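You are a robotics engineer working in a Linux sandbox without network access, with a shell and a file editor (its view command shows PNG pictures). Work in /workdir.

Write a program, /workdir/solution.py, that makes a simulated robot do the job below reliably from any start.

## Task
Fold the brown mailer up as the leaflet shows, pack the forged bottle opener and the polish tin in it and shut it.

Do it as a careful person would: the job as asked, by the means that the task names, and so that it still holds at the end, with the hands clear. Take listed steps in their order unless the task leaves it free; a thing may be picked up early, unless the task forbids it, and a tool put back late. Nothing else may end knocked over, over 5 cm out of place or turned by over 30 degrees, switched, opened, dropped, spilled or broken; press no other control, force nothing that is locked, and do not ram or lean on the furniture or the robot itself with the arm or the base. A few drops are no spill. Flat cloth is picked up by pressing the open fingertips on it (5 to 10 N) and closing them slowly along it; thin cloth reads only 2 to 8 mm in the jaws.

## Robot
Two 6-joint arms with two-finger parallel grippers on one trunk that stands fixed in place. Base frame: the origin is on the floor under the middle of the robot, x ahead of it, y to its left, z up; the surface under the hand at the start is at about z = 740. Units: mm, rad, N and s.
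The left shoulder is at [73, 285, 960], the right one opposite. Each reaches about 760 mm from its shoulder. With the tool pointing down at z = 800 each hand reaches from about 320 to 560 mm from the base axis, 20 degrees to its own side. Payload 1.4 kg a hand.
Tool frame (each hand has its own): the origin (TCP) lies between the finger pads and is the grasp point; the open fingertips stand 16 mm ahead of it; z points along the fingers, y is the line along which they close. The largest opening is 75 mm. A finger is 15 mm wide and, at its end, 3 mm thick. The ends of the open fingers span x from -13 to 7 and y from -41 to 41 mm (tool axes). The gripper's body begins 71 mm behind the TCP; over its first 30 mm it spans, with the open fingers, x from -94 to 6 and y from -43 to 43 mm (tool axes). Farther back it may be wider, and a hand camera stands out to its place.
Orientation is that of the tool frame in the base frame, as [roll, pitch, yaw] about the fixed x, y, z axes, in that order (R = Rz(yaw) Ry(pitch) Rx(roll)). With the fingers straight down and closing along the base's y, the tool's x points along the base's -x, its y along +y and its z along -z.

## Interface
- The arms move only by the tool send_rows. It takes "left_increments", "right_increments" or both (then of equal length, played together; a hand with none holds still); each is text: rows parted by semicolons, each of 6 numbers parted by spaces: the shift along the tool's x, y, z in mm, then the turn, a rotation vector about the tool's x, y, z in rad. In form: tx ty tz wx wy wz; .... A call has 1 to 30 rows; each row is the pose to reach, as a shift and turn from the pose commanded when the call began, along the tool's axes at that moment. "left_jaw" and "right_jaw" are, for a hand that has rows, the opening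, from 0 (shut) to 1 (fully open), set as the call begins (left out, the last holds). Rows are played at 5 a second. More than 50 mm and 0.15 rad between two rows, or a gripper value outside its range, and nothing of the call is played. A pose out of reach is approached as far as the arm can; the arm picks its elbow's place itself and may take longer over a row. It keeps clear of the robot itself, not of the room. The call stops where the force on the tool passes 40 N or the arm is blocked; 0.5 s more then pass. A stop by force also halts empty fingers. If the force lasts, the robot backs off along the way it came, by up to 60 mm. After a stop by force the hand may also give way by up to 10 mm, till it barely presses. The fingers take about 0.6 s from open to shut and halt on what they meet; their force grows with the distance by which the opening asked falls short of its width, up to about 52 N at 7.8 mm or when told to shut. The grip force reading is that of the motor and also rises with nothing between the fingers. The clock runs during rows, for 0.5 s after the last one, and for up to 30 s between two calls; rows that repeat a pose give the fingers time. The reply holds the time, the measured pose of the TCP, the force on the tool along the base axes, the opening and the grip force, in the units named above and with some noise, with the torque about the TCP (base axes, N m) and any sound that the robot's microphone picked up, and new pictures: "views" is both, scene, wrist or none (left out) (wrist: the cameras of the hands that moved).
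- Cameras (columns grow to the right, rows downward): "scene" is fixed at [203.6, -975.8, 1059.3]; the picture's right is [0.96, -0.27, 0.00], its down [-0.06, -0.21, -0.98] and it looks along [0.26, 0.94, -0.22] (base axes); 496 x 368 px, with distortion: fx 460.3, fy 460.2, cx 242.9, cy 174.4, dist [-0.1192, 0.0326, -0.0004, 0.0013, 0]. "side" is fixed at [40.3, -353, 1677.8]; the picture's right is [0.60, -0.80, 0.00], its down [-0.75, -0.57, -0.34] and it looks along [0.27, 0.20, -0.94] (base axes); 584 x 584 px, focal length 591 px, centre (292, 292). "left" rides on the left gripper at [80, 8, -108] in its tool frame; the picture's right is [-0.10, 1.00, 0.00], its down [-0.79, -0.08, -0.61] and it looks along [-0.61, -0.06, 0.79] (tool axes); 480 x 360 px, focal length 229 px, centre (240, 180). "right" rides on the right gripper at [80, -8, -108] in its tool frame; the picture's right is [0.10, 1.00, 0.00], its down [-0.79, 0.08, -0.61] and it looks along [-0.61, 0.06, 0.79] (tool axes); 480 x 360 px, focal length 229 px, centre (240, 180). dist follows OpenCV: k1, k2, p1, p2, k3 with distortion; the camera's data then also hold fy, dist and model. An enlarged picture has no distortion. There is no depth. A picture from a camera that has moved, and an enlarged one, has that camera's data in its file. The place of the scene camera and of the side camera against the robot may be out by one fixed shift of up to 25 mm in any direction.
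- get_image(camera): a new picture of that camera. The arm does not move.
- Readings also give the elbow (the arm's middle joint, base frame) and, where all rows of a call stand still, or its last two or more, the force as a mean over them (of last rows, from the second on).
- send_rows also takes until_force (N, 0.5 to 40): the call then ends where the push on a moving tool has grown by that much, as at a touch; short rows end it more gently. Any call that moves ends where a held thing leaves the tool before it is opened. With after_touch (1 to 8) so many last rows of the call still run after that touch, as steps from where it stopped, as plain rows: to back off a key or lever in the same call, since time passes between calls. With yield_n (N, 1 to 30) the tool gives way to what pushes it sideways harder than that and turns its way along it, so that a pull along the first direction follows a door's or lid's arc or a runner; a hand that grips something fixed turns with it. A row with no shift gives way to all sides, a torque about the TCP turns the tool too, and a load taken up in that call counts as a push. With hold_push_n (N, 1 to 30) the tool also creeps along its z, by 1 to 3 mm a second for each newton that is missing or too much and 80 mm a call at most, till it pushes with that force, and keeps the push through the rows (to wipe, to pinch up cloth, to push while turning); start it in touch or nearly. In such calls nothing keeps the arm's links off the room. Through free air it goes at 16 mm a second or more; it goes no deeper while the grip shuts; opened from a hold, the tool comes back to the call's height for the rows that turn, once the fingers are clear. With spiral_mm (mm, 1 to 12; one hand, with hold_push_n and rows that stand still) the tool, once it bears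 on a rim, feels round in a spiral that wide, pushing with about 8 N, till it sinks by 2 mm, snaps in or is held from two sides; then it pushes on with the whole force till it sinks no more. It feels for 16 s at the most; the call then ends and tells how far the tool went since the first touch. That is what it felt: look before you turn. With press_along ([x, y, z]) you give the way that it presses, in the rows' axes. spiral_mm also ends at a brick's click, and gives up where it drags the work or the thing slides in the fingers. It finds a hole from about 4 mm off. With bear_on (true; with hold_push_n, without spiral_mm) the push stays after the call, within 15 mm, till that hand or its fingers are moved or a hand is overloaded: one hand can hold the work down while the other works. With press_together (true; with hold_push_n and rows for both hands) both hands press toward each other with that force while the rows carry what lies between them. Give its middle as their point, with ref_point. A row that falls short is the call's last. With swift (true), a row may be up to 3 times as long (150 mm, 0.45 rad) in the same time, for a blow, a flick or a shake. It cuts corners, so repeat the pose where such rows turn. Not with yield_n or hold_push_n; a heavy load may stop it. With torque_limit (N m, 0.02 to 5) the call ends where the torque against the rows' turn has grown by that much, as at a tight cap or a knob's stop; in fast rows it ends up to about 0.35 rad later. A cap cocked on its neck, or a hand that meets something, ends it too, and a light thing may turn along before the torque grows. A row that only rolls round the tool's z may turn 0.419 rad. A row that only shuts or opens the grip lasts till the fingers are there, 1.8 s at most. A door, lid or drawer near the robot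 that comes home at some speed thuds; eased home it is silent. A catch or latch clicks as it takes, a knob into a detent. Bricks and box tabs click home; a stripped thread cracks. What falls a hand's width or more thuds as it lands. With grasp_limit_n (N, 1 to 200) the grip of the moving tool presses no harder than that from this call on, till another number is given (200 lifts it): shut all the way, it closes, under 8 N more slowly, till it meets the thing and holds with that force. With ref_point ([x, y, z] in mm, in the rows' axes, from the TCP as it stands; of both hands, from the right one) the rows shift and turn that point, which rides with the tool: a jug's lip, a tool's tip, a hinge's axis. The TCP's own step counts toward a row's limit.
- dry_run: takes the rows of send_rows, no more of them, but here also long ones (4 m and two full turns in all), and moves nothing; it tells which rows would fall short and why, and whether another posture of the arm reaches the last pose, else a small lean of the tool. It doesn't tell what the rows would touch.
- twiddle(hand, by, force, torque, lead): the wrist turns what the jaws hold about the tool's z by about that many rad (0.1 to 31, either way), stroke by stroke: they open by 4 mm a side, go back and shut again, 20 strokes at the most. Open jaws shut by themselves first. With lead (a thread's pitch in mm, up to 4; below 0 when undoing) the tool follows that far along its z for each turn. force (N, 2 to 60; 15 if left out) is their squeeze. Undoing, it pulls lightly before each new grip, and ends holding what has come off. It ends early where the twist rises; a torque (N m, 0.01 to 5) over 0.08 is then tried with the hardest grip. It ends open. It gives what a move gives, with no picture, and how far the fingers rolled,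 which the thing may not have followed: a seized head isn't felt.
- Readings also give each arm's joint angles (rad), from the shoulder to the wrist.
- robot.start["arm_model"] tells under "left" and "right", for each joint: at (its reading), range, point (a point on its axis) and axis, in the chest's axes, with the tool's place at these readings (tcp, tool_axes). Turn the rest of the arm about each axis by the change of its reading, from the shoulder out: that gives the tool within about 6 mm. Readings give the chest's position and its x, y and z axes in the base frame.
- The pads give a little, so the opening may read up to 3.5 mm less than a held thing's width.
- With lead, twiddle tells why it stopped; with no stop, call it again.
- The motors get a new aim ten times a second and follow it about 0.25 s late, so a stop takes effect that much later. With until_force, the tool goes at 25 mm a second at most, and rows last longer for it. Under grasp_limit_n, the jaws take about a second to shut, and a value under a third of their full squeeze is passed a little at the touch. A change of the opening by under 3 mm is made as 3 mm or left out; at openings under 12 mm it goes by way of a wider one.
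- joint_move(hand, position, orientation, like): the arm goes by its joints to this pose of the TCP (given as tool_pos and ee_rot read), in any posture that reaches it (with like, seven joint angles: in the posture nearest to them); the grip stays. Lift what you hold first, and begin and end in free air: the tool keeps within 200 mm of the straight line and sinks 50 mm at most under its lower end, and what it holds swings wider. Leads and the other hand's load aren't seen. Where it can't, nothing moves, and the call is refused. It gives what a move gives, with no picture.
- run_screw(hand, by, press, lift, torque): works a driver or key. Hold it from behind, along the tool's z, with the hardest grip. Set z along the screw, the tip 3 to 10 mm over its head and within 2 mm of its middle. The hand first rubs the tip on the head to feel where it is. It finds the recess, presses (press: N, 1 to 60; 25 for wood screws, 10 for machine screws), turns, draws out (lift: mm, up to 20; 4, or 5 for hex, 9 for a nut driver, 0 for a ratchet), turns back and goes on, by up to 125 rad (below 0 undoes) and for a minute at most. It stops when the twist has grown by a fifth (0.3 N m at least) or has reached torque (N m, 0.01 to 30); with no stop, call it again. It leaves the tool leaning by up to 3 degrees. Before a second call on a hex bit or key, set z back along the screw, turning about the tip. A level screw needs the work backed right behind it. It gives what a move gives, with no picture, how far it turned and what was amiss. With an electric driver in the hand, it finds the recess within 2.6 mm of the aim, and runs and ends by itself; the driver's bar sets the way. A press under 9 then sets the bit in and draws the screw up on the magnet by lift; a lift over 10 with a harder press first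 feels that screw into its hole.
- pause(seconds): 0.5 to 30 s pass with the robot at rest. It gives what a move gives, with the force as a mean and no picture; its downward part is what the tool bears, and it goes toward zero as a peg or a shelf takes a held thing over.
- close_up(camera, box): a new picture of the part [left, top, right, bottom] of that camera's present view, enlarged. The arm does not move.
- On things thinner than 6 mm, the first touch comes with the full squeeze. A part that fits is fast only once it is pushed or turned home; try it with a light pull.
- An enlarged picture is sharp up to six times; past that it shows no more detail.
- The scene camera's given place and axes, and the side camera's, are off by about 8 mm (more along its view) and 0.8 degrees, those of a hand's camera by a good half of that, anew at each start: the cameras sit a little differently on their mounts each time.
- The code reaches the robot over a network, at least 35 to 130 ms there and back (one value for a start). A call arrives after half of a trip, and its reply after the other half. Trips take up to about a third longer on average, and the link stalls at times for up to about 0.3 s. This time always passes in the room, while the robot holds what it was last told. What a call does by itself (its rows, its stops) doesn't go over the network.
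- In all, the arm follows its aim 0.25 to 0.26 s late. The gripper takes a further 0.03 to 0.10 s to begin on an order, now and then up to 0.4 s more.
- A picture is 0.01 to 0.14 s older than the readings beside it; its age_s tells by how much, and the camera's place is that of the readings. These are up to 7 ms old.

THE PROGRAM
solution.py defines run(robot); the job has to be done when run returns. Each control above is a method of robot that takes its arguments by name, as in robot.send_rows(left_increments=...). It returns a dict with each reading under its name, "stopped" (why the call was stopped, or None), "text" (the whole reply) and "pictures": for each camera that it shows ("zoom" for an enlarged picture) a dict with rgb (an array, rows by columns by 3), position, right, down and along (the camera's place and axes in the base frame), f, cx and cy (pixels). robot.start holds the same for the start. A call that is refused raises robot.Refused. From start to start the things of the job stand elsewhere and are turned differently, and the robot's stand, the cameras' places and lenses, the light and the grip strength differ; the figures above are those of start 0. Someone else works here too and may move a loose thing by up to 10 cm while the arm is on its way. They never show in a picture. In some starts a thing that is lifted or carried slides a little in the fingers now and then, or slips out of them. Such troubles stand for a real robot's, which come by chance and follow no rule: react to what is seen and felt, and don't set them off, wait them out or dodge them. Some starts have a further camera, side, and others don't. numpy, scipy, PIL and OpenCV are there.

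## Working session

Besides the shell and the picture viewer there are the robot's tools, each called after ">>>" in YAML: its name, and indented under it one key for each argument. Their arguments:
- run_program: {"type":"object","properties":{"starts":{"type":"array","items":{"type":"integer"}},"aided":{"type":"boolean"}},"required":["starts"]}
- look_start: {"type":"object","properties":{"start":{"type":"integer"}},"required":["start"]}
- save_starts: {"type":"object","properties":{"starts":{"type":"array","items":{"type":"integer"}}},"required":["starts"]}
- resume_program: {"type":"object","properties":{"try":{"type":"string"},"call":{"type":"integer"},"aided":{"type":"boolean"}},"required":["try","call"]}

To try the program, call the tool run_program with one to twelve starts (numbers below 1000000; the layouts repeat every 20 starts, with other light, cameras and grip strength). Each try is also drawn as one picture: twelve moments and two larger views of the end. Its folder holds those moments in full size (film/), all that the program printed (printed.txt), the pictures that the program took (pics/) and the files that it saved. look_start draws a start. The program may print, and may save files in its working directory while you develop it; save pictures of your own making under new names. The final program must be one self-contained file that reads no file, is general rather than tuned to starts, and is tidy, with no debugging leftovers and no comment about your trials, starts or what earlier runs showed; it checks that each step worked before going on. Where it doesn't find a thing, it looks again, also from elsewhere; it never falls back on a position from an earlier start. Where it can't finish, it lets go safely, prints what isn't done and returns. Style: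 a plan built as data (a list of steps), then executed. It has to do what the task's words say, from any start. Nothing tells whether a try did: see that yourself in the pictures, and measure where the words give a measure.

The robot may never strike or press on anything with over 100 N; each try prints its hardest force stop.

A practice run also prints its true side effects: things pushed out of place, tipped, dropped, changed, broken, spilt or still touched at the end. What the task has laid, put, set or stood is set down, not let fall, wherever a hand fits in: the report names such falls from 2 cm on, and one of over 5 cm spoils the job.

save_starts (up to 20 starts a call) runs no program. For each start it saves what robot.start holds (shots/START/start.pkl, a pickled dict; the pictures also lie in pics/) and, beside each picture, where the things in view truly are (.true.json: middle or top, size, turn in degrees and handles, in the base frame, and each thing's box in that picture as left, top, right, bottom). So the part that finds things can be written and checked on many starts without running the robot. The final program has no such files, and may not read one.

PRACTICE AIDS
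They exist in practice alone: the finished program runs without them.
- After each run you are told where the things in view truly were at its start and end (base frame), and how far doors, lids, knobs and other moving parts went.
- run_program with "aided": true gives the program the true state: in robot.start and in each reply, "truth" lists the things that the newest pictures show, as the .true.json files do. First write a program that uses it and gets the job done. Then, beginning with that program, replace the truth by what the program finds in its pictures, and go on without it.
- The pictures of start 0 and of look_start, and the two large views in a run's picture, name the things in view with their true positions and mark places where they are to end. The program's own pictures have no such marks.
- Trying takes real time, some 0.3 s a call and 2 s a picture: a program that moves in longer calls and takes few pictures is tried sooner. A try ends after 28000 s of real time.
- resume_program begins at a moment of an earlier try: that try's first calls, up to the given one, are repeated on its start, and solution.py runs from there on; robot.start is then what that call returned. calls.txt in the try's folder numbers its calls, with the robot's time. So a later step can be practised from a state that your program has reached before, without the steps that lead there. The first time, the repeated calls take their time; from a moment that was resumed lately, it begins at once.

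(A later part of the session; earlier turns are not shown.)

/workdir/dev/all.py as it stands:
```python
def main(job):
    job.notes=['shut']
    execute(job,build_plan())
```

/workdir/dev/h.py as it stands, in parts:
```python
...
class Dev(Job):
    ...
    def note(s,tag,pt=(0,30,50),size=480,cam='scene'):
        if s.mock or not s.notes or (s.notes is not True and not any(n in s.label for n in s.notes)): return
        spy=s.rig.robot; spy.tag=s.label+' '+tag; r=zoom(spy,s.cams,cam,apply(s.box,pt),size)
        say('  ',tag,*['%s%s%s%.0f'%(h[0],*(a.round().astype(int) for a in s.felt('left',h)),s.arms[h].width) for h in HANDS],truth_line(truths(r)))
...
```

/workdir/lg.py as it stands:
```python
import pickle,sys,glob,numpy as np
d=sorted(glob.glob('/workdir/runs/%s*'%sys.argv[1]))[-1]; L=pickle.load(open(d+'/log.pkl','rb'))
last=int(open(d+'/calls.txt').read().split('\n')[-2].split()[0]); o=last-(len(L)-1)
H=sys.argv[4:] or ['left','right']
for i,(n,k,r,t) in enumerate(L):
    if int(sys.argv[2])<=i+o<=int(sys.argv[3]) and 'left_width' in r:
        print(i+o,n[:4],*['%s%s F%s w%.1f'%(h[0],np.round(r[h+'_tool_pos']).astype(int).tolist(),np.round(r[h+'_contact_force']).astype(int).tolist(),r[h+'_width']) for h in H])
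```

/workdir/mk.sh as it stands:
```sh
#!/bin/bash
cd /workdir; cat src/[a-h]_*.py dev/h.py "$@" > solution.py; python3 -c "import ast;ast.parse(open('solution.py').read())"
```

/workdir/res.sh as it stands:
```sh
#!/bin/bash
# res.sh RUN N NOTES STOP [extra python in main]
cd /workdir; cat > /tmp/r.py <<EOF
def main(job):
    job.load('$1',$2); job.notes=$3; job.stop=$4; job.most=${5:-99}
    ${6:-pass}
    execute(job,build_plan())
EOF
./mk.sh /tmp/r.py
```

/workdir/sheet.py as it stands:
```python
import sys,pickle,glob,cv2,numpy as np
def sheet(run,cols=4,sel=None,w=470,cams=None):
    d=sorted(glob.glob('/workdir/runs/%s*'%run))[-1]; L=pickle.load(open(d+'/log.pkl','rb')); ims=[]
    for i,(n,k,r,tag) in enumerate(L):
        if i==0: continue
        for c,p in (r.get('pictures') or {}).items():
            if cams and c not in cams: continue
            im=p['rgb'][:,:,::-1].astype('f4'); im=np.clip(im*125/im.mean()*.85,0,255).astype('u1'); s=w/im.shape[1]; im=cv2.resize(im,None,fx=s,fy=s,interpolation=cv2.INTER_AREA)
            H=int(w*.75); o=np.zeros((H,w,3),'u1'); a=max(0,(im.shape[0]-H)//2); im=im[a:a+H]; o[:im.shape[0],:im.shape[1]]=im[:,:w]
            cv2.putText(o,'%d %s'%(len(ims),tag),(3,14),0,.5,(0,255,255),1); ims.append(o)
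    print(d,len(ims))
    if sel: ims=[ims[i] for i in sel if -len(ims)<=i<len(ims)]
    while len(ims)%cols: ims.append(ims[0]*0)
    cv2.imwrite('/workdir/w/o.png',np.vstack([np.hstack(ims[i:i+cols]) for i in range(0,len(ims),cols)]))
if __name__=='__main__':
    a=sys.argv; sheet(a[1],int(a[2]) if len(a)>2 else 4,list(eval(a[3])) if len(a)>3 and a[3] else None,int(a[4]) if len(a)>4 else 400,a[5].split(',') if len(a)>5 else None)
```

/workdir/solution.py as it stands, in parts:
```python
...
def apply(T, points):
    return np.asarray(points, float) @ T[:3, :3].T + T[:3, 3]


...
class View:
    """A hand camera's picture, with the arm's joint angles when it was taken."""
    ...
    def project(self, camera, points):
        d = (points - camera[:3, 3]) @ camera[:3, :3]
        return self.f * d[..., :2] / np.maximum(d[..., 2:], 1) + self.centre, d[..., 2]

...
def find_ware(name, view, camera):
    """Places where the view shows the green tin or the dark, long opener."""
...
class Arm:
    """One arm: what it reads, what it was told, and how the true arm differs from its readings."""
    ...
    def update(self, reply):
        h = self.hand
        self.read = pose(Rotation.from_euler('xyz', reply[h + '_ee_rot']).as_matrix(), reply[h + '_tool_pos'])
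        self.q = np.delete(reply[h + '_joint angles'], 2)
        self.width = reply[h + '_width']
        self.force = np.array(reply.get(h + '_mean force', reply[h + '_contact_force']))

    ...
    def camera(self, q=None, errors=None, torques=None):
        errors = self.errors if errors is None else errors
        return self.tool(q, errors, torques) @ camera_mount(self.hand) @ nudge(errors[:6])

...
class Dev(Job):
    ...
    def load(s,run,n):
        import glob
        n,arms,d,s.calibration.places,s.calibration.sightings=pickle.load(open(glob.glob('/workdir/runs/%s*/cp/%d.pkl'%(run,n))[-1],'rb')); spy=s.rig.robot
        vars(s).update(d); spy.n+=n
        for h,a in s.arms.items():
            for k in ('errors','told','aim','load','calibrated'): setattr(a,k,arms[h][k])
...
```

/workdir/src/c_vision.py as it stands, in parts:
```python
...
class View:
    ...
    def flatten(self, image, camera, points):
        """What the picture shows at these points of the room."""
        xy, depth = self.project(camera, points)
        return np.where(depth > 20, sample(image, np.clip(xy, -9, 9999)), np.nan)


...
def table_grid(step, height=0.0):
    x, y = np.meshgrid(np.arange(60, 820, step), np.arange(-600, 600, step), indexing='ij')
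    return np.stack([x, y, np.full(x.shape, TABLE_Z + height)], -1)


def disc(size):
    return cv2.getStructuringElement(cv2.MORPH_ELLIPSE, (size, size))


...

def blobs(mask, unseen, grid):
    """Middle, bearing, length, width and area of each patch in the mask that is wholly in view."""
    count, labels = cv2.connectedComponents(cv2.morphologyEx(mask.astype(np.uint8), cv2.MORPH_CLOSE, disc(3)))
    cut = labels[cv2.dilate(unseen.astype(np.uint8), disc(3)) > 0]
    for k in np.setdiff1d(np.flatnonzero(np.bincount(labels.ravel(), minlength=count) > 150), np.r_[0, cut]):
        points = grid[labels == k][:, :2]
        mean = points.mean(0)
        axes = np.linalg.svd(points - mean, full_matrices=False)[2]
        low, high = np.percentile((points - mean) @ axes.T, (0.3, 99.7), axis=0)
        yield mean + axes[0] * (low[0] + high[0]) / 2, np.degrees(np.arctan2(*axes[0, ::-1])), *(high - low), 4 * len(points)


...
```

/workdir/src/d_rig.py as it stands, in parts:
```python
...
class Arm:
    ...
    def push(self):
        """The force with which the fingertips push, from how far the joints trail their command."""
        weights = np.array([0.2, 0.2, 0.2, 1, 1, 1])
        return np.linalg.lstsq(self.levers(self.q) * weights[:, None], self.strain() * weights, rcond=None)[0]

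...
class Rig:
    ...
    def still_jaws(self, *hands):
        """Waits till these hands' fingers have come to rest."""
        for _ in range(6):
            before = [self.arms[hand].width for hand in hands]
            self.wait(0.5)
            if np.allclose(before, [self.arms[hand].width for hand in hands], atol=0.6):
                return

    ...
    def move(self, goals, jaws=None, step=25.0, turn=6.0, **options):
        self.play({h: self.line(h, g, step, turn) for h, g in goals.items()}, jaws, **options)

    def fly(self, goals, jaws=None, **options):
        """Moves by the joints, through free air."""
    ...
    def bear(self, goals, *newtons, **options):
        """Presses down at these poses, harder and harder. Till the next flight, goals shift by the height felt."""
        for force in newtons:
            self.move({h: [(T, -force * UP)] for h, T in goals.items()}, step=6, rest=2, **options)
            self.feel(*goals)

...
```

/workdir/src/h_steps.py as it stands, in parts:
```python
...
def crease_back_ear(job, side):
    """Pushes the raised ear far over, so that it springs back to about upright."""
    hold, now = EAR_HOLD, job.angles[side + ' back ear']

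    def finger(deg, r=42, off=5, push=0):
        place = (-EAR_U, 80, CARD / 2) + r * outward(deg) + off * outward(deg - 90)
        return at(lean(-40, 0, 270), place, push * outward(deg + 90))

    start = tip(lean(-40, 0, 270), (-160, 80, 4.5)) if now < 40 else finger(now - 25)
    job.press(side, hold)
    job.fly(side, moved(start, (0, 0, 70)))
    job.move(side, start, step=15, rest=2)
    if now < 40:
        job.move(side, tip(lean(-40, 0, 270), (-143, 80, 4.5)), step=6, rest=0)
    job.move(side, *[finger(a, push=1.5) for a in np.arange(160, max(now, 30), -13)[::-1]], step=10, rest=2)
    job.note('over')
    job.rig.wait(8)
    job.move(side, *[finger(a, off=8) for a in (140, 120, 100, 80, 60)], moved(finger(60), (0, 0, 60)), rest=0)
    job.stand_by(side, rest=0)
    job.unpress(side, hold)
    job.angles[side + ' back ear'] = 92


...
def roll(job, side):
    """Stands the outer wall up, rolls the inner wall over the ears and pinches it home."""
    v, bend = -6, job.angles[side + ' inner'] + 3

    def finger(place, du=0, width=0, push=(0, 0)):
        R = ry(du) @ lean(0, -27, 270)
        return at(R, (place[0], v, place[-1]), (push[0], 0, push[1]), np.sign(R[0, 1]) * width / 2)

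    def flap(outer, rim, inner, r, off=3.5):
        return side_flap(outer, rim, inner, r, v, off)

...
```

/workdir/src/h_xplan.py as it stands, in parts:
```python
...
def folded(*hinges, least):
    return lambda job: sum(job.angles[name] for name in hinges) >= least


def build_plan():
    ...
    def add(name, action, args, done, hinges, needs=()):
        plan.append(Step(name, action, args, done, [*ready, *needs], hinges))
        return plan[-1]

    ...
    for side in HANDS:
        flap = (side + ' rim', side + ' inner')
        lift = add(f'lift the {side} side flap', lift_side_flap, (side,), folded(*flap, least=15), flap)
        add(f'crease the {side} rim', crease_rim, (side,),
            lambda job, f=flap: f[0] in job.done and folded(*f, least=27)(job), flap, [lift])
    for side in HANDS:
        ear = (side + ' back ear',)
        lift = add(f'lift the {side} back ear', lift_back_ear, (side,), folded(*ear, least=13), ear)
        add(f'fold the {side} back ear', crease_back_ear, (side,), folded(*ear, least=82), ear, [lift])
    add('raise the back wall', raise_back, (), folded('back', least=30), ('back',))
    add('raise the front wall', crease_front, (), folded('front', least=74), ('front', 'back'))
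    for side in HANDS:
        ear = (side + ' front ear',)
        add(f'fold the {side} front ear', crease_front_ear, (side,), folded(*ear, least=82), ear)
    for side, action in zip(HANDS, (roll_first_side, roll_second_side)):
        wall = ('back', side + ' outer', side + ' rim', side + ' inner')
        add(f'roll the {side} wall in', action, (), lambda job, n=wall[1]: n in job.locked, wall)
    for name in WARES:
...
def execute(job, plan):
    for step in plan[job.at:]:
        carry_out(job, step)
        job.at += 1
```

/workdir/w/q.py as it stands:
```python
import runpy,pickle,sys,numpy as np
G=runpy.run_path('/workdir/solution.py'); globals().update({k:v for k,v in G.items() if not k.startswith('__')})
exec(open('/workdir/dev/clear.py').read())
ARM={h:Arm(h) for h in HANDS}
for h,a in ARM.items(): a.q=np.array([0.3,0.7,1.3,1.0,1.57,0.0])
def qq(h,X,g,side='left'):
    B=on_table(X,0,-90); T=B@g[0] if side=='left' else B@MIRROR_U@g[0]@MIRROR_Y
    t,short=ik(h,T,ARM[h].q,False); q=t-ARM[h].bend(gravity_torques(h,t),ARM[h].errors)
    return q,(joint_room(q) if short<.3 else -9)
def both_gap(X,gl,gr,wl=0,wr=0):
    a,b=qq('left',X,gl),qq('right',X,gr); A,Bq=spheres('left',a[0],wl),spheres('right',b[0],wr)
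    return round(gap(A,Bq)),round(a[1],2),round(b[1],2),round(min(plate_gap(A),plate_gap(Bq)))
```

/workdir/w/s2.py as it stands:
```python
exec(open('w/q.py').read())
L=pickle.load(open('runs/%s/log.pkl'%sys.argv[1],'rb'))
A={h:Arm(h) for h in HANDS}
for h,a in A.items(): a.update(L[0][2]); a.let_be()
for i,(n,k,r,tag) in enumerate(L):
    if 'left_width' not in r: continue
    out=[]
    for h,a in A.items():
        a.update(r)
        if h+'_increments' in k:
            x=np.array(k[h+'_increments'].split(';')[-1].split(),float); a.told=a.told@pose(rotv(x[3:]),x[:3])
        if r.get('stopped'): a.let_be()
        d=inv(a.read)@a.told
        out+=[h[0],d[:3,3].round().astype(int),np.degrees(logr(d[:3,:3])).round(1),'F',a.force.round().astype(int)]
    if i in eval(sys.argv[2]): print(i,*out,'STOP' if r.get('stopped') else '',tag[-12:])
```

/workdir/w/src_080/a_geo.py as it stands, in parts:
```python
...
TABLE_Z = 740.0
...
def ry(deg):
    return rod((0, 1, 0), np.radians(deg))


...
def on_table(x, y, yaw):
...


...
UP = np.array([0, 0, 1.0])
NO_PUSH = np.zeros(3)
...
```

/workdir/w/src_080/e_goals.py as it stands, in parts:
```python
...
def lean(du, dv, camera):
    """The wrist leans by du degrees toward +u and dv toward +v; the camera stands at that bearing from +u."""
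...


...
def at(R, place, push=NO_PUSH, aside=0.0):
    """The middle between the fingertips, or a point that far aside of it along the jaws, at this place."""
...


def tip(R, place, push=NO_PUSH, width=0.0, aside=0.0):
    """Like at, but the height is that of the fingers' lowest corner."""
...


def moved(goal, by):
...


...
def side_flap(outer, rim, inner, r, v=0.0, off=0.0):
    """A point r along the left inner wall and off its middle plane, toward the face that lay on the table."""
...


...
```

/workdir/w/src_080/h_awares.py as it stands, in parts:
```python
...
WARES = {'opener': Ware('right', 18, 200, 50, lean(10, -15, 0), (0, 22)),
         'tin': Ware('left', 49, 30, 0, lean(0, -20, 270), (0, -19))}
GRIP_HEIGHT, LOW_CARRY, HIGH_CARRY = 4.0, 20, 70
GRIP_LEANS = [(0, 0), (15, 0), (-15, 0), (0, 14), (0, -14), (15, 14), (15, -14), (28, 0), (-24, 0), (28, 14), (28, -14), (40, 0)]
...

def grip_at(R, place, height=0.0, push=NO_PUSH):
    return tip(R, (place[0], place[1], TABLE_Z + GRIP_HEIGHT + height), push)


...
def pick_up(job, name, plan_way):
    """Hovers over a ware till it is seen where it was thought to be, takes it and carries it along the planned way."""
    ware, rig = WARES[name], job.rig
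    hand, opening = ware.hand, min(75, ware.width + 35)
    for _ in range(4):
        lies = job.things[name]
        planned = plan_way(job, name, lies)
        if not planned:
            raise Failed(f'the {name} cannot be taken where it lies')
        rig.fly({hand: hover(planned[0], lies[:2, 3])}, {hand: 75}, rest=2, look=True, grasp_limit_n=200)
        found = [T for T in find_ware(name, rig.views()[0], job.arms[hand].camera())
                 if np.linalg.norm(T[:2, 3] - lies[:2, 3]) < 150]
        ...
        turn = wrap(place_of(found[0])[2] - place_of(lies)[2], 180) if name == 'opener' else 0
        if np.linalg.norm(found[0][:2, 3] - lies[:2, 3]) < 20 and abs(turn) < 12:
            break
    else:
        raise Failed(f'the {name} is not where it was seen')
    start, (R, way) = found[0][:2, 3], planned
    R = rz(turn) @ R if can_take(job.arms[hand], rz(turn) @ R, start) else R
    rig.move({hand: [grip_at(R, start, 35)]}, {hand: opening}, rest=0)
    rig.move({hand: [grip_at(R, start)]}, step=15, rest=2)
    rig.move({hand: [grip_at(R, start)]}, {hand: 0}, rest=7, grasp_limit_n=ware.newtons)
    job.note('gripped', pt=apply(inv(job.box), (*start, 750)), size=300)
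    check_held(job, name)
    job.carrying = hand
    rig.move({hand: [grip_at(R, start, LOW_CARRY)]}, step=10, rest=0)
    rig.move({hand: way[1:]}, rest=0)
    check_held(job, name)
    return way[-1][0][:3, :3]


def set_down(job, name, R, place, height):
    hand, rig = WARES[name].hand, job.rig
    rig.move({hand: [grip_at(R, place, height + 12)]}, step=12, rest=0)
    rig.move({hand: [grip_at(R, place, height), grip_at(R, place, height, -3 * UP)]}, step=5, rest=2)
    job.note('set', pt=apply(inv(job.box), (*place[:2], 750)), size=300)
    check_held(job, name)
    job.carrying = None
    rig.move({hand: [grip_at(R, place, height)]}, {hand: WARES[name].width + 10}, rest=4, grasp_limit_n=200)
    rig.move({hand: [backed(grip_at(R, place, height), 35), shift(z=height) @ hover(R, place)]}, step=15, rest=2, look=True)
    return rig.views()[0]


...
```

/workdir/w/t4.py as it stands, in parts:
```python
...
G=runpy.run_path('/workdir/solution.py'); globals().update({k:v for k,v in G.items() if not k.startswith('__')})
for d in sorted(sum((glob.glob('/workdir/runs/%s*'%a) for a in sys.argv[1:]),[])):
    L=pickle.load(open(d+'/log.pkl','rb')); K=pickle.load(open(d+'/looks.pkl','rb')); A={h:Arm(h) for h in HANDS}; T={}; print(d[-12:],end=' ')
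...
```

```bash
cd /workdir && cat > w/t5.py <<'EOF'
import runpy,pickle,sys,glob,time,numpy as np,cv2
G=runpy.run_path('/workdir/solution.py'); globals().update({k:v for k,v in G.items() if not k.startswith('__')})
ims=[]
for spec in sys.argv[1:]:
    run,i=spec.split(':'); i=int(i); d=glob.glob('/workdir/runs/%s*'%run)[0]
    L=pickle.load(open(d+'/log.pkl','rb')); K=pickle.load(open(d+'/looks.pkl','rb')); r=L[i][2]; h='right'
    a=Arm(h); a.errors=([x for x in K if x[0]<=i] or K[:1])[-1][5][h]; a.calibrated=True; a.update(r); V=View(a,r['pictures'][h]); C=a.camera()
    im=r['pictures'][h]['rgb'][:,:,::-1].copy()
    for T in find_ware('opener',V,C):
        p=V.project(C,apply(T,[(-66,0,11),(66,0,11)]))[0].astype(int); [cv2.circle(im,tuple(map(int,x)),4,(0,0,255),-1) for x in p]
    ims.append(cv2.resize(im,(360,270)))
while len(ims)%4: ims.append(ims[0]*0)
cv2.imwrite('w/o.png',np.vstack([np.hstack(ims[i:i+4]) for i in range(0,len(ims),4)]))
EOF
python3 w/t5.py 074_start6:190 074_start6:230 080_start2:225 080_start6:215 080_start14:324 080_start14:328 080_start6:140 080_start14:304
```

```text
(no output)
```

View /workdir/w/o.png

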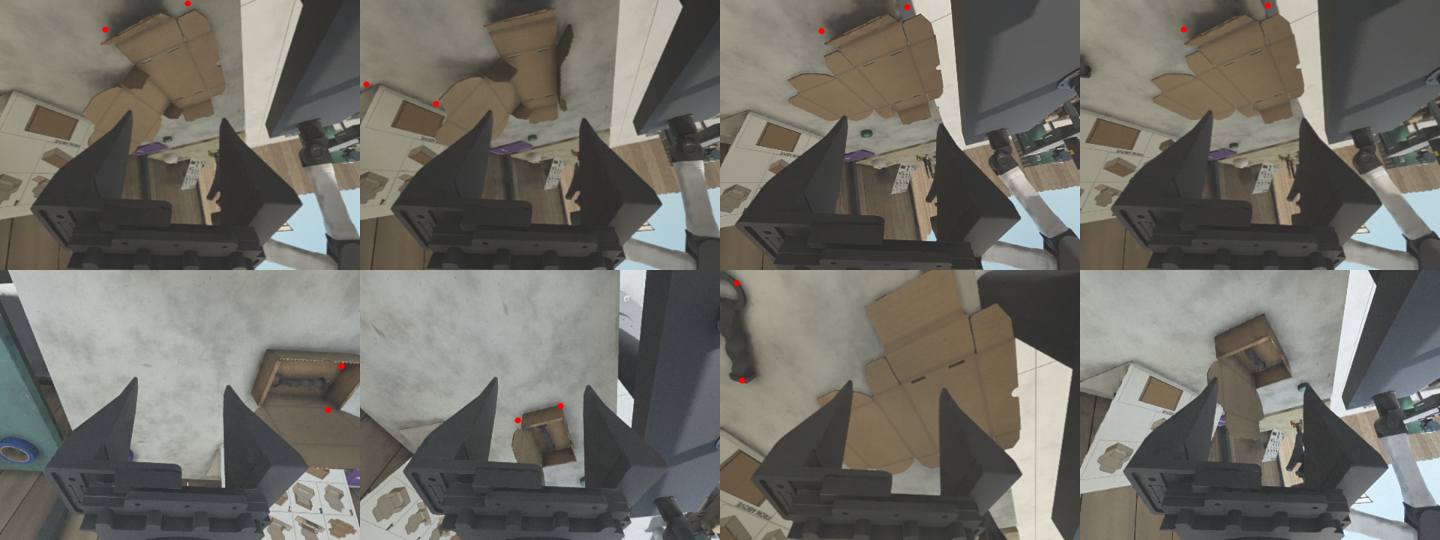

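```bash
cd /workdir && python3 - <<'EOF'
s=open('src/c_vision.py').read()
a=s.index('def blobs(')
s=s[:a]+'''Patch = namedtuple('Patch', 'place length width area inner around')


def patches(mask, unseen, grid):
    """Each patch in the mask that is wholly in view, with the cells that it covers and those just around it."""
    count, labels = cv2.connectedComponents(cv2.morphologyEx(mask.astype(np.uint8), cv2.MORPH_CLOSE, disc(3)))
    cut = labels[cv2.dilate(unseen.astype(np.uint8), disc(3)) > 0]
    for k in np.setdiff1d(np.flatnonzero(np.bincount(labels.ravel(), minlength=count) > 150), np.r_[0, cut]):
        cells = (labels == k).astype(np.uint8)
        points = grid[cells > 0][:, :2]
        mean = points.mean(0)
        axes = np.linalg.svd(points - mean, full_matrices=False)[2]
        low, high = np.percentile((points - mean) @ axes.T, (0.3, 99.7), axis=0)
        place = on_table(*(mean + axes[0] * (low[0] + high[0]) / 2), np.degrees(np.arctan2(*axes[0, ::-1])))
        yield Patch(place, *(high - low), 4 * len(points), cells > cv2.erode(cells, disc(5)),
                    (cv2.dilate(cells, disc(7)) > cv2.dilate(cells, disc(3))) & ~unseen)


def find_ware(name, view, camera):
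    """Places where the view shows the green tin or the dark, long opener on the table."""
    grid = table_grid(2, 11)
    light, brown, green = (view.flatten(image, camera, grid) for image in (view.light, view.brown, view.green))
    unseen = np.isnan(light) | (np.linalg.norm(grid[..., :2] - camera[:2, 3], axis=-1) > 2 * (camera[2, 3] - TABLE_Z))
    if unseen.all():
        return []
    brown, green = brown - np.percentile(brown[~unseen], 30), green - np.median(green[~unseen])
    if name == 'tin':
        return [p.place for p in patches(green > 0.09, unseen, grid) if 42 < p.length < 90 and 38 < p.width < 64 and p.area > 1200]
    ground = cv2.morphologyEx(np.nan_to_num(light), cv2.MORPH_CLOSE, disc(31))
    for ratio in (0.62, 0.68, 0.74, 0.55, 0.8):
        dark = (light < ratio * ground) & (np.abs(brown) < 0.075) & (green < 0.06)
        found = [p for p in patches(dark, unseen, grid) if 120 < p.length < 160 and 25 < p.width < 60 and 2000 < p.area < 5500]
        for p in found: DBG.append((ratio,np.median(light[p.around])/np.median(light[p.inner]),np.percentile(brown[p.around],75),np.median(brown[p.inner])))
        if found:
            return [p.place for p in found]
    return []
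DBG=[]

'''
open('src/c_vision.py','w').write(s)
EOF
./mk.sh dev/all.py; sed -e 's/for f in F: print(.*/for f,g in zip(F*(name=="opener"),G["DBG"][::-1]): OUT.append((np.linalg.norm(f[:2,3]-T[name]["centre"][:2])>25,*np.round(g,2)))/; s/^for d in sorted/OUT=[]\nfor d in sorted/; s/ and i%5//; s/if not any(t in tag.*//; s/if not F and any.*//' w/t4.py > w/t6.py; cat >> w/t6.py <<'EOF'
np.set_printoptions(precision=2)
O=np.array(OUT,float); print(O[O[:,0]>0][:,1:].tolist()); t=O[O[:,0]==0]; print(len(t),np.percentile(t[:,1:],[0,3,10,50,90,97,100],axis=0))
EOF
python3 w/t6.py 080 073 074
```

```text
s/073_start3 
/074_start14 
s/074_start3 
s/074_start6 
/080_start14 
s/080_start2 
s/080_start6 
s/080_start8 
[[0.74, 1.34, 0.09, 0.01], [0.74, 1.31, 0.09, 0.0], [0.74, 1.3, 0.09, 0.01], [0.74, 1.32, 0.09, 0.0], [0.8, 1.26, 0.08, 0.01], [0.8, 1.27, 0.08, 0.01], [0.8, 1.25, 0.08, 0.01], [0.8, 1.27, 0.08, 0.01], [0.74, 1.27, 0.08, 0.05], [0.8, 1.27, 0.08, 0.01], [0.8, 1.24, 0.08, 0.02], [0.8, 1.26, 0.08, 0.01], [0.8, 1.28, 0.08, 0.0], [0.74, 1.27, 0.08, -0.01], [0.8, 1.15, 0.02, 0.02], [0.8, 1.16, 0.02, 0.02], [0.8, 1.16, 0.02, 0.02], [0.74, 1.29, 0.09, 0.0], [0.8, 1.28, 0.09, 0.01], [0.8, 1.13, 0.07, 0.04], [0.8, 1.33, 0.08, 0.06], [0.68, 1.32, 0.0, -0.02], [0.8, 1.3, 0.08, 0.01], [0.8, 1.35, 0.08, 0.01], [0.8, 1.32, 0.08, 0.0], [0.8, 1.27, 0.08, 0.01], [0.8, 1.27, 0.08, 0.01], [0.8, 1.26, 0.08, 0.01], [0.8, 1.26, 0.08, 0.01], [0.8, 1.27, 0.08, 0.01], [0.8, 1.28, 0.08, 0.0], [0.8, 1.28, 0.07, 0.03], [0.8, 1.19, 0.07, 0.02]]
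122 [[ 0.55  1.29  0.   -0.03]
 [ 0.62  1.29  0.   -0.01]
 [ 0.62  1.31  0.   -0.01]
 [ 0.62  1.56  0.   -0.01]
 [ 0.68  1.62  0.01  0.01]
 [ 0.68  1.64  0.01  0.01]
 [ 0.74  1.69  0.01  0.01]]
```

```bash
cd /workdir && python3 - <<'EOF'
s=open('src/c_vision.py').read()
a=s.index('    for ratio in (0.62'); 
s=s[:a]+'''    for ratio in (0.62, 0.68, 0.74, 0.55):
        dark = (light < ratio * ground) & (np.abs(brown) < 0.075) & (green < 0.06)
        found = [p.place for p in patches(dark, unseen, grid)
                 if 120 < p.length < 160 and 25 < p.width < 60 and 2000 < p.area < 5500
                 and np.median(light[p.around]) > 1.22 * np.median(light[p.inner]) and np.percentile(brown[p.around], 70) < 0.05]
        if found:
            break
    return found


'''
open('src/c_vision.py','w').write(s)

def sub(f,a,b,n=1):
    s=open(f).read(); assert s.count(a)>=1,(f,a); 
    if n==1: assert s.count(a)==1,(f,a,s.count(a))
    open(f,'w').write(s.replace(a,b))
f='src/h_awares.py'
sub(f,"GRIP_HEIGHT, LOW_CARRY, HIGH_CARRY = 4.0, 20, 70","LOW_CARRY, HIGH_CARRY = 20, 70")
sub(f,"""def grip_at(R, place, height=0.0, push=NO_PUSH):
    return tip(R, (place[0], place[1], TABLE_Z + GRIP_HEIGHT + height), push)
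""","""def grip_at(R, place, height=0.0, width=20):
    return tip(R, (place[0], place[1], TABLE_Z + 1.5 + height), NO_PUSH, width)
""")
sub(f,"""    rig.move({hand: [grip_at(R, start)]}, step=15, rest=2)
    rig.move({hand: [grip_at(R, start)]}, {hand: 0}, rest=7, grasp_limit_n=ware.newtons)
""","""    rig.move({hand: [grip_at(R, start, 8, opening)]}, step=15, rest=0)
    rig.bear({hand: grip_at(R, start, -1.5, opening)[0]}, 5)
    rig.move({hand: [grip_at(R, start, 0, opening)]}, rest=0)
    rig.move({hand: [grip_at(R, start, 0, ware.width)]}, {hand: 0}, step=1.5, rest=6, grasp_limit_n=ware.newtons)
    rig.still_jaws(hand)
""")
sub(f,"""    rig.move({hand: [grip_at(R, place, height + 12)]}, step=12, rest=0)
    rig.move({hand: [grip_at(R, place, height), grip_at(R, place, height, -3 * UP)]}, step=5, rest=2)
""","""    width = WARES[name].width
    rig.move({hand: [grip_at(R, place, height + 12, width)]}, step=12, rest=0)
    rig.bear({hand: grip_at(R, place, height, width)[0]}, 3, 6)
    rig.move({hand: [grip_at(R, place, height, width)]}, rest=0)
""")
sub(f,"""    rig.move({hand: [grip_at(R, place, height)]}, {hand: WARES[name].width + 10}, rest=4, grasp_limit_n=200)
""","""    rig.move({hand: [grip_at(R, place, height + 1, width + 10)]}, {hand: width + 10}, rest=4, grasp_limit_n=200)
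""")
sub(f,"min(75, ware.width + 35)","min(75, ware.width + 30)")
EOF
cat > dev/all.py <<'EOF'
def main(job):
    job.notes=['shut','roll']
    execute(job,build_plan())
EOF
./mk.sh dev/all.py; python3 w/t4.py 080_start8 080_start2 | sed 's/\[ */[/g;s/  */ /g' | cut -c1-300; ./res.sh 080_start6 312 "['roll']" "'second'" 1
```

```text
s/080_start2 0o[-338 -121 65] 5o[2 7 -4] 9o[-1 1 0] 10t[3 3 0] 11o[2 3 0] 20o[1 1 0] 
s/080_start8 0t[6 0 0] 5o[-1 0 0] 8o[-3 -5 5] 10t[5 -2 0] 11o[-1 0 1] 12o[-4 -6 5] 13o[-1 0 1] 14o[-3 -5 5] 15o[1 0 1] 16o[-3 -5 5] 17o[-1 0 1] 18o[-2 -6 5] 21o[1 0 1] 22o[-1 -6 5] 23o[0 0 1] 24o[-2 -5 5] 25o[0 0 1] 26o[-2 -6 5] 27o[-1 0 1] 28o[-3 -5 5] 31o[1 -1 1] 32o[-4 -6 5] 33o[1 -1 1] 34o[-4 -7
```

>>> resume_program:
  try: "080_start6"
  call: 312
  aided: true

```text
start 6: the program ran to its end; ended at 809 s after 34 calls; force stops 0; side effects: none; picture: runs/081_start6/film.png
truly, at the start (base frame, mm): brown mailer middle [508.0, 122.0, 741.0], turned 79.0 degrees; forged bottle opener middle [523.0, -261.0, 750.0], turned -133.0 degrees; brown mailer inside top [504.0, 123.0, 743.0], turned 79.0 degrees; polish tin middle [617.0, 431.0, 750.0], turned -136.0 degrees; brown mailer right lid wing middle [366.0, 258.0, 741.0], turned to 0.0 degrees (shut 90.0, open 0.0); brown mailer right back ear middle [451.0, 255.0, 741.0], turned to 0.0 degrees (shut 90.0, open 0.0); brown mailer right inner wall middle [544.0, 303.0, 741.0], turned to 0.0 degrees (shut 90.0, open 0.0); brown mailer right wall top middle [538.0, 274.0, 741.0], turned to 0.0 degrees (shut 90.0, open 0.0)
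truly, at the end (base frame, mm): brown mailer middle [379.0, -19.0, 741.0], turned -93.0 degrees; forged bottle opener middle [523.0, -261.0, 750.0], turned -133.0 degrees; brown mailer inside top [383.0, -19.0, 743.0], turned -93.0 degrees; polish tin middle [617.0, 431.0, 750.0], turned -136.0 degrees; brown mailer right lid wing middle [438.0, -128.0, 850.0], turned to 0.1 degrees (shut 90.0, open 0.0); brown mailer right inner wall middle [370.0, -196.0, 762.0], turned to 21.5 degrees (shut 90.0, open 0.0); brown mailer left lid wing middle [449.0, 84.0, 850.0], turned to 0.2 degrees (shut 90.0, open 0.0); brown mailer left wall top middle [384.0, 76.0, 795.0], turned to 81.3 degrees (shut 90.0, open 0.0); brown mailer right wall top middle [371.0, -173.0, 744.0], turned to 19.1 degrees (shut 90.0, open 0.0); brown mailer left front ear middle [351.0, 78.0, 768.0], turned to 89.5 degrees (shut 90.0, open 0.0); brown mailer right front ear middle [341.0, -110.0, 768.0], turned to 95.4 degrees (shut 90.0, open 0.0); brown mailer left outer wall middle [384.0, 79.0, 768.0], turned to 89.5 degrees (shut 90.0, open 0.0); brown mailer left inner wall middle [384.0, 72.0, 770.0], turned to 97.8 degrees (shut 90.0, open 0.0); brown mailer right outer wall middle [372.0, -144.0, 742.0], turned to 0.9 degrees (shut 90.0, open 0.0); brown mailer right back ear middle [407.0, -116.0, 768.0], turned to 89.9 degrees (shut 90.0, open 0.0); brown mailer left back ear middle [417.0, 74.0, 768.0], turned to 89.5 degrees (shut 90.0, open 0.0)
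truly, parts that move: brown mailer right lid wing turns from 90 (shut) to 0 (open) degrees: 0 at the start, 0 to 0.2 on the way, 0.1 at the end; brown mailer right back ear turns from 90 (shut) to 0 (open) degrees: 0 at the start, 0 to 153.3 on the way, 89.9 at the end; brown mailer right inner wall turns from 90 (shut) to 0 (open) degrees: 0 at the start, -0.7 to 44.8 on the way, 21.5 at the end; brown mailer right wall top turns from 90 (shut) to 0 (open) degrees: 0 at the start, -0.3 to 44.6 on the way, 19.1 at the end; brown mailer tuck flap turns from 90 (shut) to 0 (open) degrees: -0 at the start, -0.3 to 0.3 on the way, 0 at the end; brown mailer lid turns from 90 (shut) to 0 (open) degrees: -0 at the start, -0.8 to 0.2 on the way, -0.7 at the end; brown mailer back wall turns from 90 (shut) to 0 (open) degrees: -0 at the start, -0 to 86.3 on the way, 86.1 at the end; brown mailer left lid wing turns from 90 (shut) to 0 (open) degrees: 0 at the start, -0.1 to 0.3 on the way, 0.2 at the end
```

```bash
cd /workdir && cat runs/081_start6/say.txt | sed -E 's/[LR]front ear [0-9]+, //g;s/[LR]back ear [0-9]+,? ?//g;s/, Rinner.*Rrim [0-9]+//; s/Rinner [0-9]+, //;s/, Rrim [0-9]+//' | cut -c1-200; python3 sheet.py 081 4 'range(8)' 360 zoom
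```

```text
   held l[-225  -60  204][-1 -1  2]75 r[91 27 29][  1  -6 -13]2 [377, -19, 743] -93 1 | back 86, front 84
   80 l[-93  -4  70][ 1 -1  0]0 r[91 27 29][  1  -7 -13]2 [377, -19, 742] -92 0 | back 86, front 84, Linner 40, Louter 88, Lrim 18
   over l[-90  -4  47][ 0 -1 -5]40 r[91 28 30][  1  -7 -13]2 [377, -19, 741] -92 0 | back 86, front 84, Linner 65, Louter 88, Lrim 62
   65 l[-88  -7  28][ 2  0 -3]20 r[91 28 30][  1  -7 -13]2 [377, -19, 741] -92 0 | back 86, front 84, Linner 78, Louter 90, Lrim 83
   pinched l[-94  -7  27][2 0 2]8 r[91 29 31][  1  -9 -11]2 [377, -20, 742] -92 0 | back 86, front 84, Linner 112, Louter 90, Lrim 68
  ~~ 332 heard: click, click
   down l[-92  -2  20][-1 -1 -9]9 r[91 29 31][  1  -9 -11]2 [377, -20, 741] -92 0 | back 86, front 84, Linner 98, Louter 90, Lrim 83
   seated l[-97  -7  55][  0   0 -18]0 r[91 30 31][  1  -9 -11]2 [377, -20, 741] -92 0 | back 86, front 84, Linner 98, Louter 90, Lrim 82
OK  roll_first_side #0 n=346 t=809 0.75 [378. -15. -92.] err [ 0.5 -1.3 -0.1]
STOPPED
real 83 s [379, -19, 741] -93 0 | back 86, front 87, Linner 98, Louter 90, Lrim 81
/workdir/runs/081_start6 7
```

View /workdir/w/o.png

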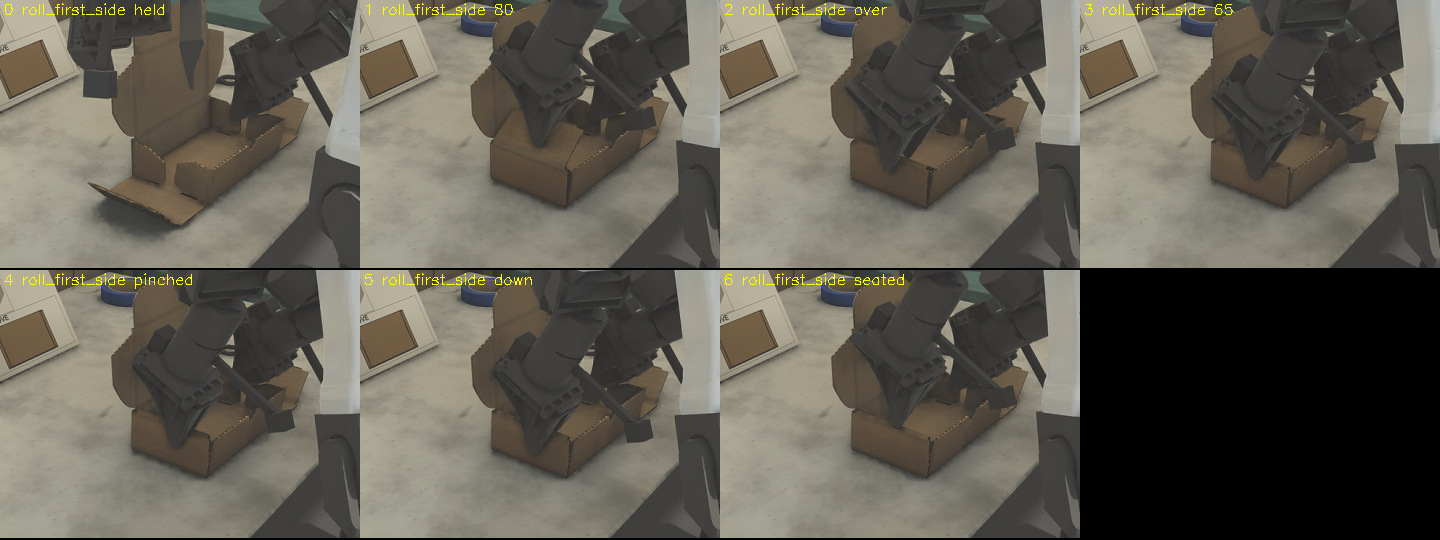

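```bash
cd /workdir && python3 lg.py 081_start6 313 328;  python3 w/s2.py 080_start6 "[267,282,297,312,313,314,315,316,317,318,319,320,321]"; grep -n "!!" runs/080_start6/say.txt | cut -c1-150
```

```text
313 send l[326, 215, 962] F[2, 0, 1] w75.0 r[405, -121, 866] F[-5, -3, 0] w43.9
314 send l[326, 215, 962] F[2, 0, 0] w75.0 r[426, -119, 802] F[-3, -2, 1] w43.9
315 send l[325, 215, 962] F[1, 0, 0] w75.0 r[426, -119, 802] F[3, 2, 2] w2.1
316 paus l[325, 215, 962] F[1, 1, 1] w75.0 r[426, -119, 802] F[2, 1, 1] w2.1
317 send l[325, 215, 962] F[0, 0, 0] w75.0 r[379, -121, 764] F[-1, -2, 25] w2.1
319 send l[369, 217, 817] F[0, 0, 1] w0.0 r[379, -121, 764] F[-2, -1, 24] w2.1
320 send l[366, 205, 773] F[-1, 0, 2] w0.0 r[379, -120, 764] F[-2, -1, 24] w2.1
321 send l[366, 67, 830] F[-2, 3, 1] w0.0 r[380, -121, 765] F[-2, -2, 25] w2.1
323 send l[366, 74, 829] F[1, -2, 1] w40.0 r[380, -121, 765] F[-1, 0, 24] w2.1
324 send l[364, 66, 804] F[1, 0, 3] w40.0 r[380, -121, 765] F[-1, -1, 24] w2.1
326 send l[362, 56, 794] F[-4, 5, 3] w30.4 r[380, -121, 765] F[-2, -1, 24] w2.1
327 send l[362, 61, 786] F[1, 1, 3] w20.2 r[380, -120, 765] F[-2, -1, 24] w2.1
267 l [-1  0 -1] [0.  0.  0.3] F [1 0 0] r [-1  2  0] [-0.3 -0.1 -0.2] F [-1 -1  0]  crease_front
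282 l [-2  0 -3] [-0.2 -0.1  0.1] F [ 2  1 -1] r [ 0  2 -1] [-0.4 -0.3 -0.3] F [2 0 0]  e_front look
297 l [-1  0  0] [ 0.2 -0.2  0.3] F [1 0 0] r [-1  1  0] [-0.3 -0.2 -0.1] F [1 0 0]  t_ear l look
312 l [ 1  0 -2] [-0.  -0.2 -0.1] F [2 0 1] r [-1  2  0] [-0.2 -0.1 -0.2] F [0 0 0]  t_ear r look
313 l [ 1  0 -2] [-0.  -0.2 -0.1] F [3 2 0] r [-2  2 -1] [-0.1 -0.   0.1] F [-4 -2  0]  l_first_side
314 l [ 1  0 -2] [-0.  -0.2 -0.1] F [1 0 0] r [0 2 0] [-0.3  0.1 -0.3] F [-3 -2  0]  l_first_side
315 l [ 1  0 -2] [-0.  -0.2 -0.1] F [1 0 0] r [1 2 0] [-0.2 -0.1 -0.2] F [-2 -1  0]  l_first_side
316 l [ 1  0 -2] [-0.  -0.2 -0.1] F [1 0 0] r [ 47 -19 -12] [ 1.3 10.8 -5.7] F [ 5  1 19]  l_first_side
317 l [-1  0 -1] [ 0.2 -0.1 -0.4] F [0 0 1] r [ 47 -19 -12] [ 1.6 10.7 -5.7] F [ 5  1 18]  l_first_side
318 l [0 0 0] [-0.2 -0.3 -0.1] F [1 1 3] r [ 47 -19 -12] [ 1.7 10.6 -5.7] F [ 5  0 18]  l_first_side
319 l [ 0 -5 -2] [ 1.2  0.2 -0.6] F [-2  3  0] r [ 46 -18 -12] [ 1.3 10.5 -5.9] F [ 4  0 19]  l_first_side
320 l [  1 -10  -2] [ 3.  1. -1.] F [3 1 1] r [ 46 -17 -12] [ 1.2 10.4 -5.7] F [ 3  0 19]  l_first_side
321 l [ 13 -11   5] [ 3.3  2.8 -1.2] F [-6  9 33] r [ 46 -16 -12] [ 1.2 10.5 -4.9] F [ 7  1 16]  l_first_side
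33:  !! 322 stopped in row 3 (left hand): the force on the tool passed its limit at 45 N (the readings []
```

```bash
cd /workdir && python3 - <<'EOF'
s=open('src/h_steps.py').read()
a=s.index("    v, bend = -6, job.angles[side + ' inner'] + 3"); b=s.index("    job.note('over')\n    for inner in (45, 65)")
s=s[:a]+'''    v, now = -6, job.angles[side + ' outer']
    bend = 25 + max(0, job.angles[side + ' rim'] + job.angles[side + ' inner'] - 48) / 2

    def finger(place, du=0, width=0, push=(0, 0)):
        R = ry(du) @ lean(0, -27, 270)
        return at(R, (place[0], v, place[-1]), (push[0], 0, push[1]), np.sign(R[0, 1]) * width / 2)

    def flap(outer, rim, inner, r, off=3.5):
        return side_flap(outer, rim, inner, r, v, off)

    raising = [finger(flap(outer, bend + 10, bend, r), du, 0, push) for outer, r, du, push in (
        (10, 10, -45, (1, 2)), (25, 12, -45, (1, 2)), (45, 16, -35, (2, 1)), (65, 20, -15, (2, 0)), (80, 24, 0, (2, 0)))
        if outer > min(now, 70) - 5]
    if now < 15:
        start, raising = finger((-212, 14), -45), [finger((-190, 11), -45), finger((-168, 10), -45), *raising]
    else:
        start = finger(flap(now - 20, bend, bend, 12, 12), -35)
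    job.fly(side, moved(start, (-13, 0, 46)))
    job.move(side, start, step=15, rest=0)
    job.move(side, *raising, step=8)
    job.note('80')
    job.move(side, finger(flap(85, bend + 13, bend, 24), 0, 42, (2, -1)), jaw=42, step=8, rest=2)
    job.move(side, *[finger(flap(89, max(rim, bend + 13), bend + 4, r), 0, 42, (1, -down))
                     for rim, r, down in ((55, 23, 2), (75, 22, 3), (90, 21, 4))], step=6)
'''+s[b:]
open('src/h_steps.py','w').write(s)
s=open('src/h_xplan.py').read()
s=s.replace("""        add(f'fold the {side} back ear', crease_back_ear, (side,), folded(*ear, least=82), ear, [lift])
""","""        add(f'fold the {side} back ear', crease_back_ear, (side,), folded(*ear, least=82), ear, [lift])
""")
open('src/h_xplan.py','w').write(s)
EOF
cat > dev/all.py <<'EOF'
def main(job):
    job.notes=['shut']
    execute(job,build_plan())
EOF
./mk.sh dev/all.py; python3 dev/mock.py roll,lift_side,front_ear
```

```text
lift_side_flap:1456 lift_edge:1079 | plate left 11,.,.,.
lift_side_flap:1456 lift_edge:1080 | plate left 12,.,.,.
lift_side_flap:1456 lift_edge:1079 | plate right 11,.,.,.
lift_side_flap:1456 lift_edge:1080 | plate right 12,.,.,.
```

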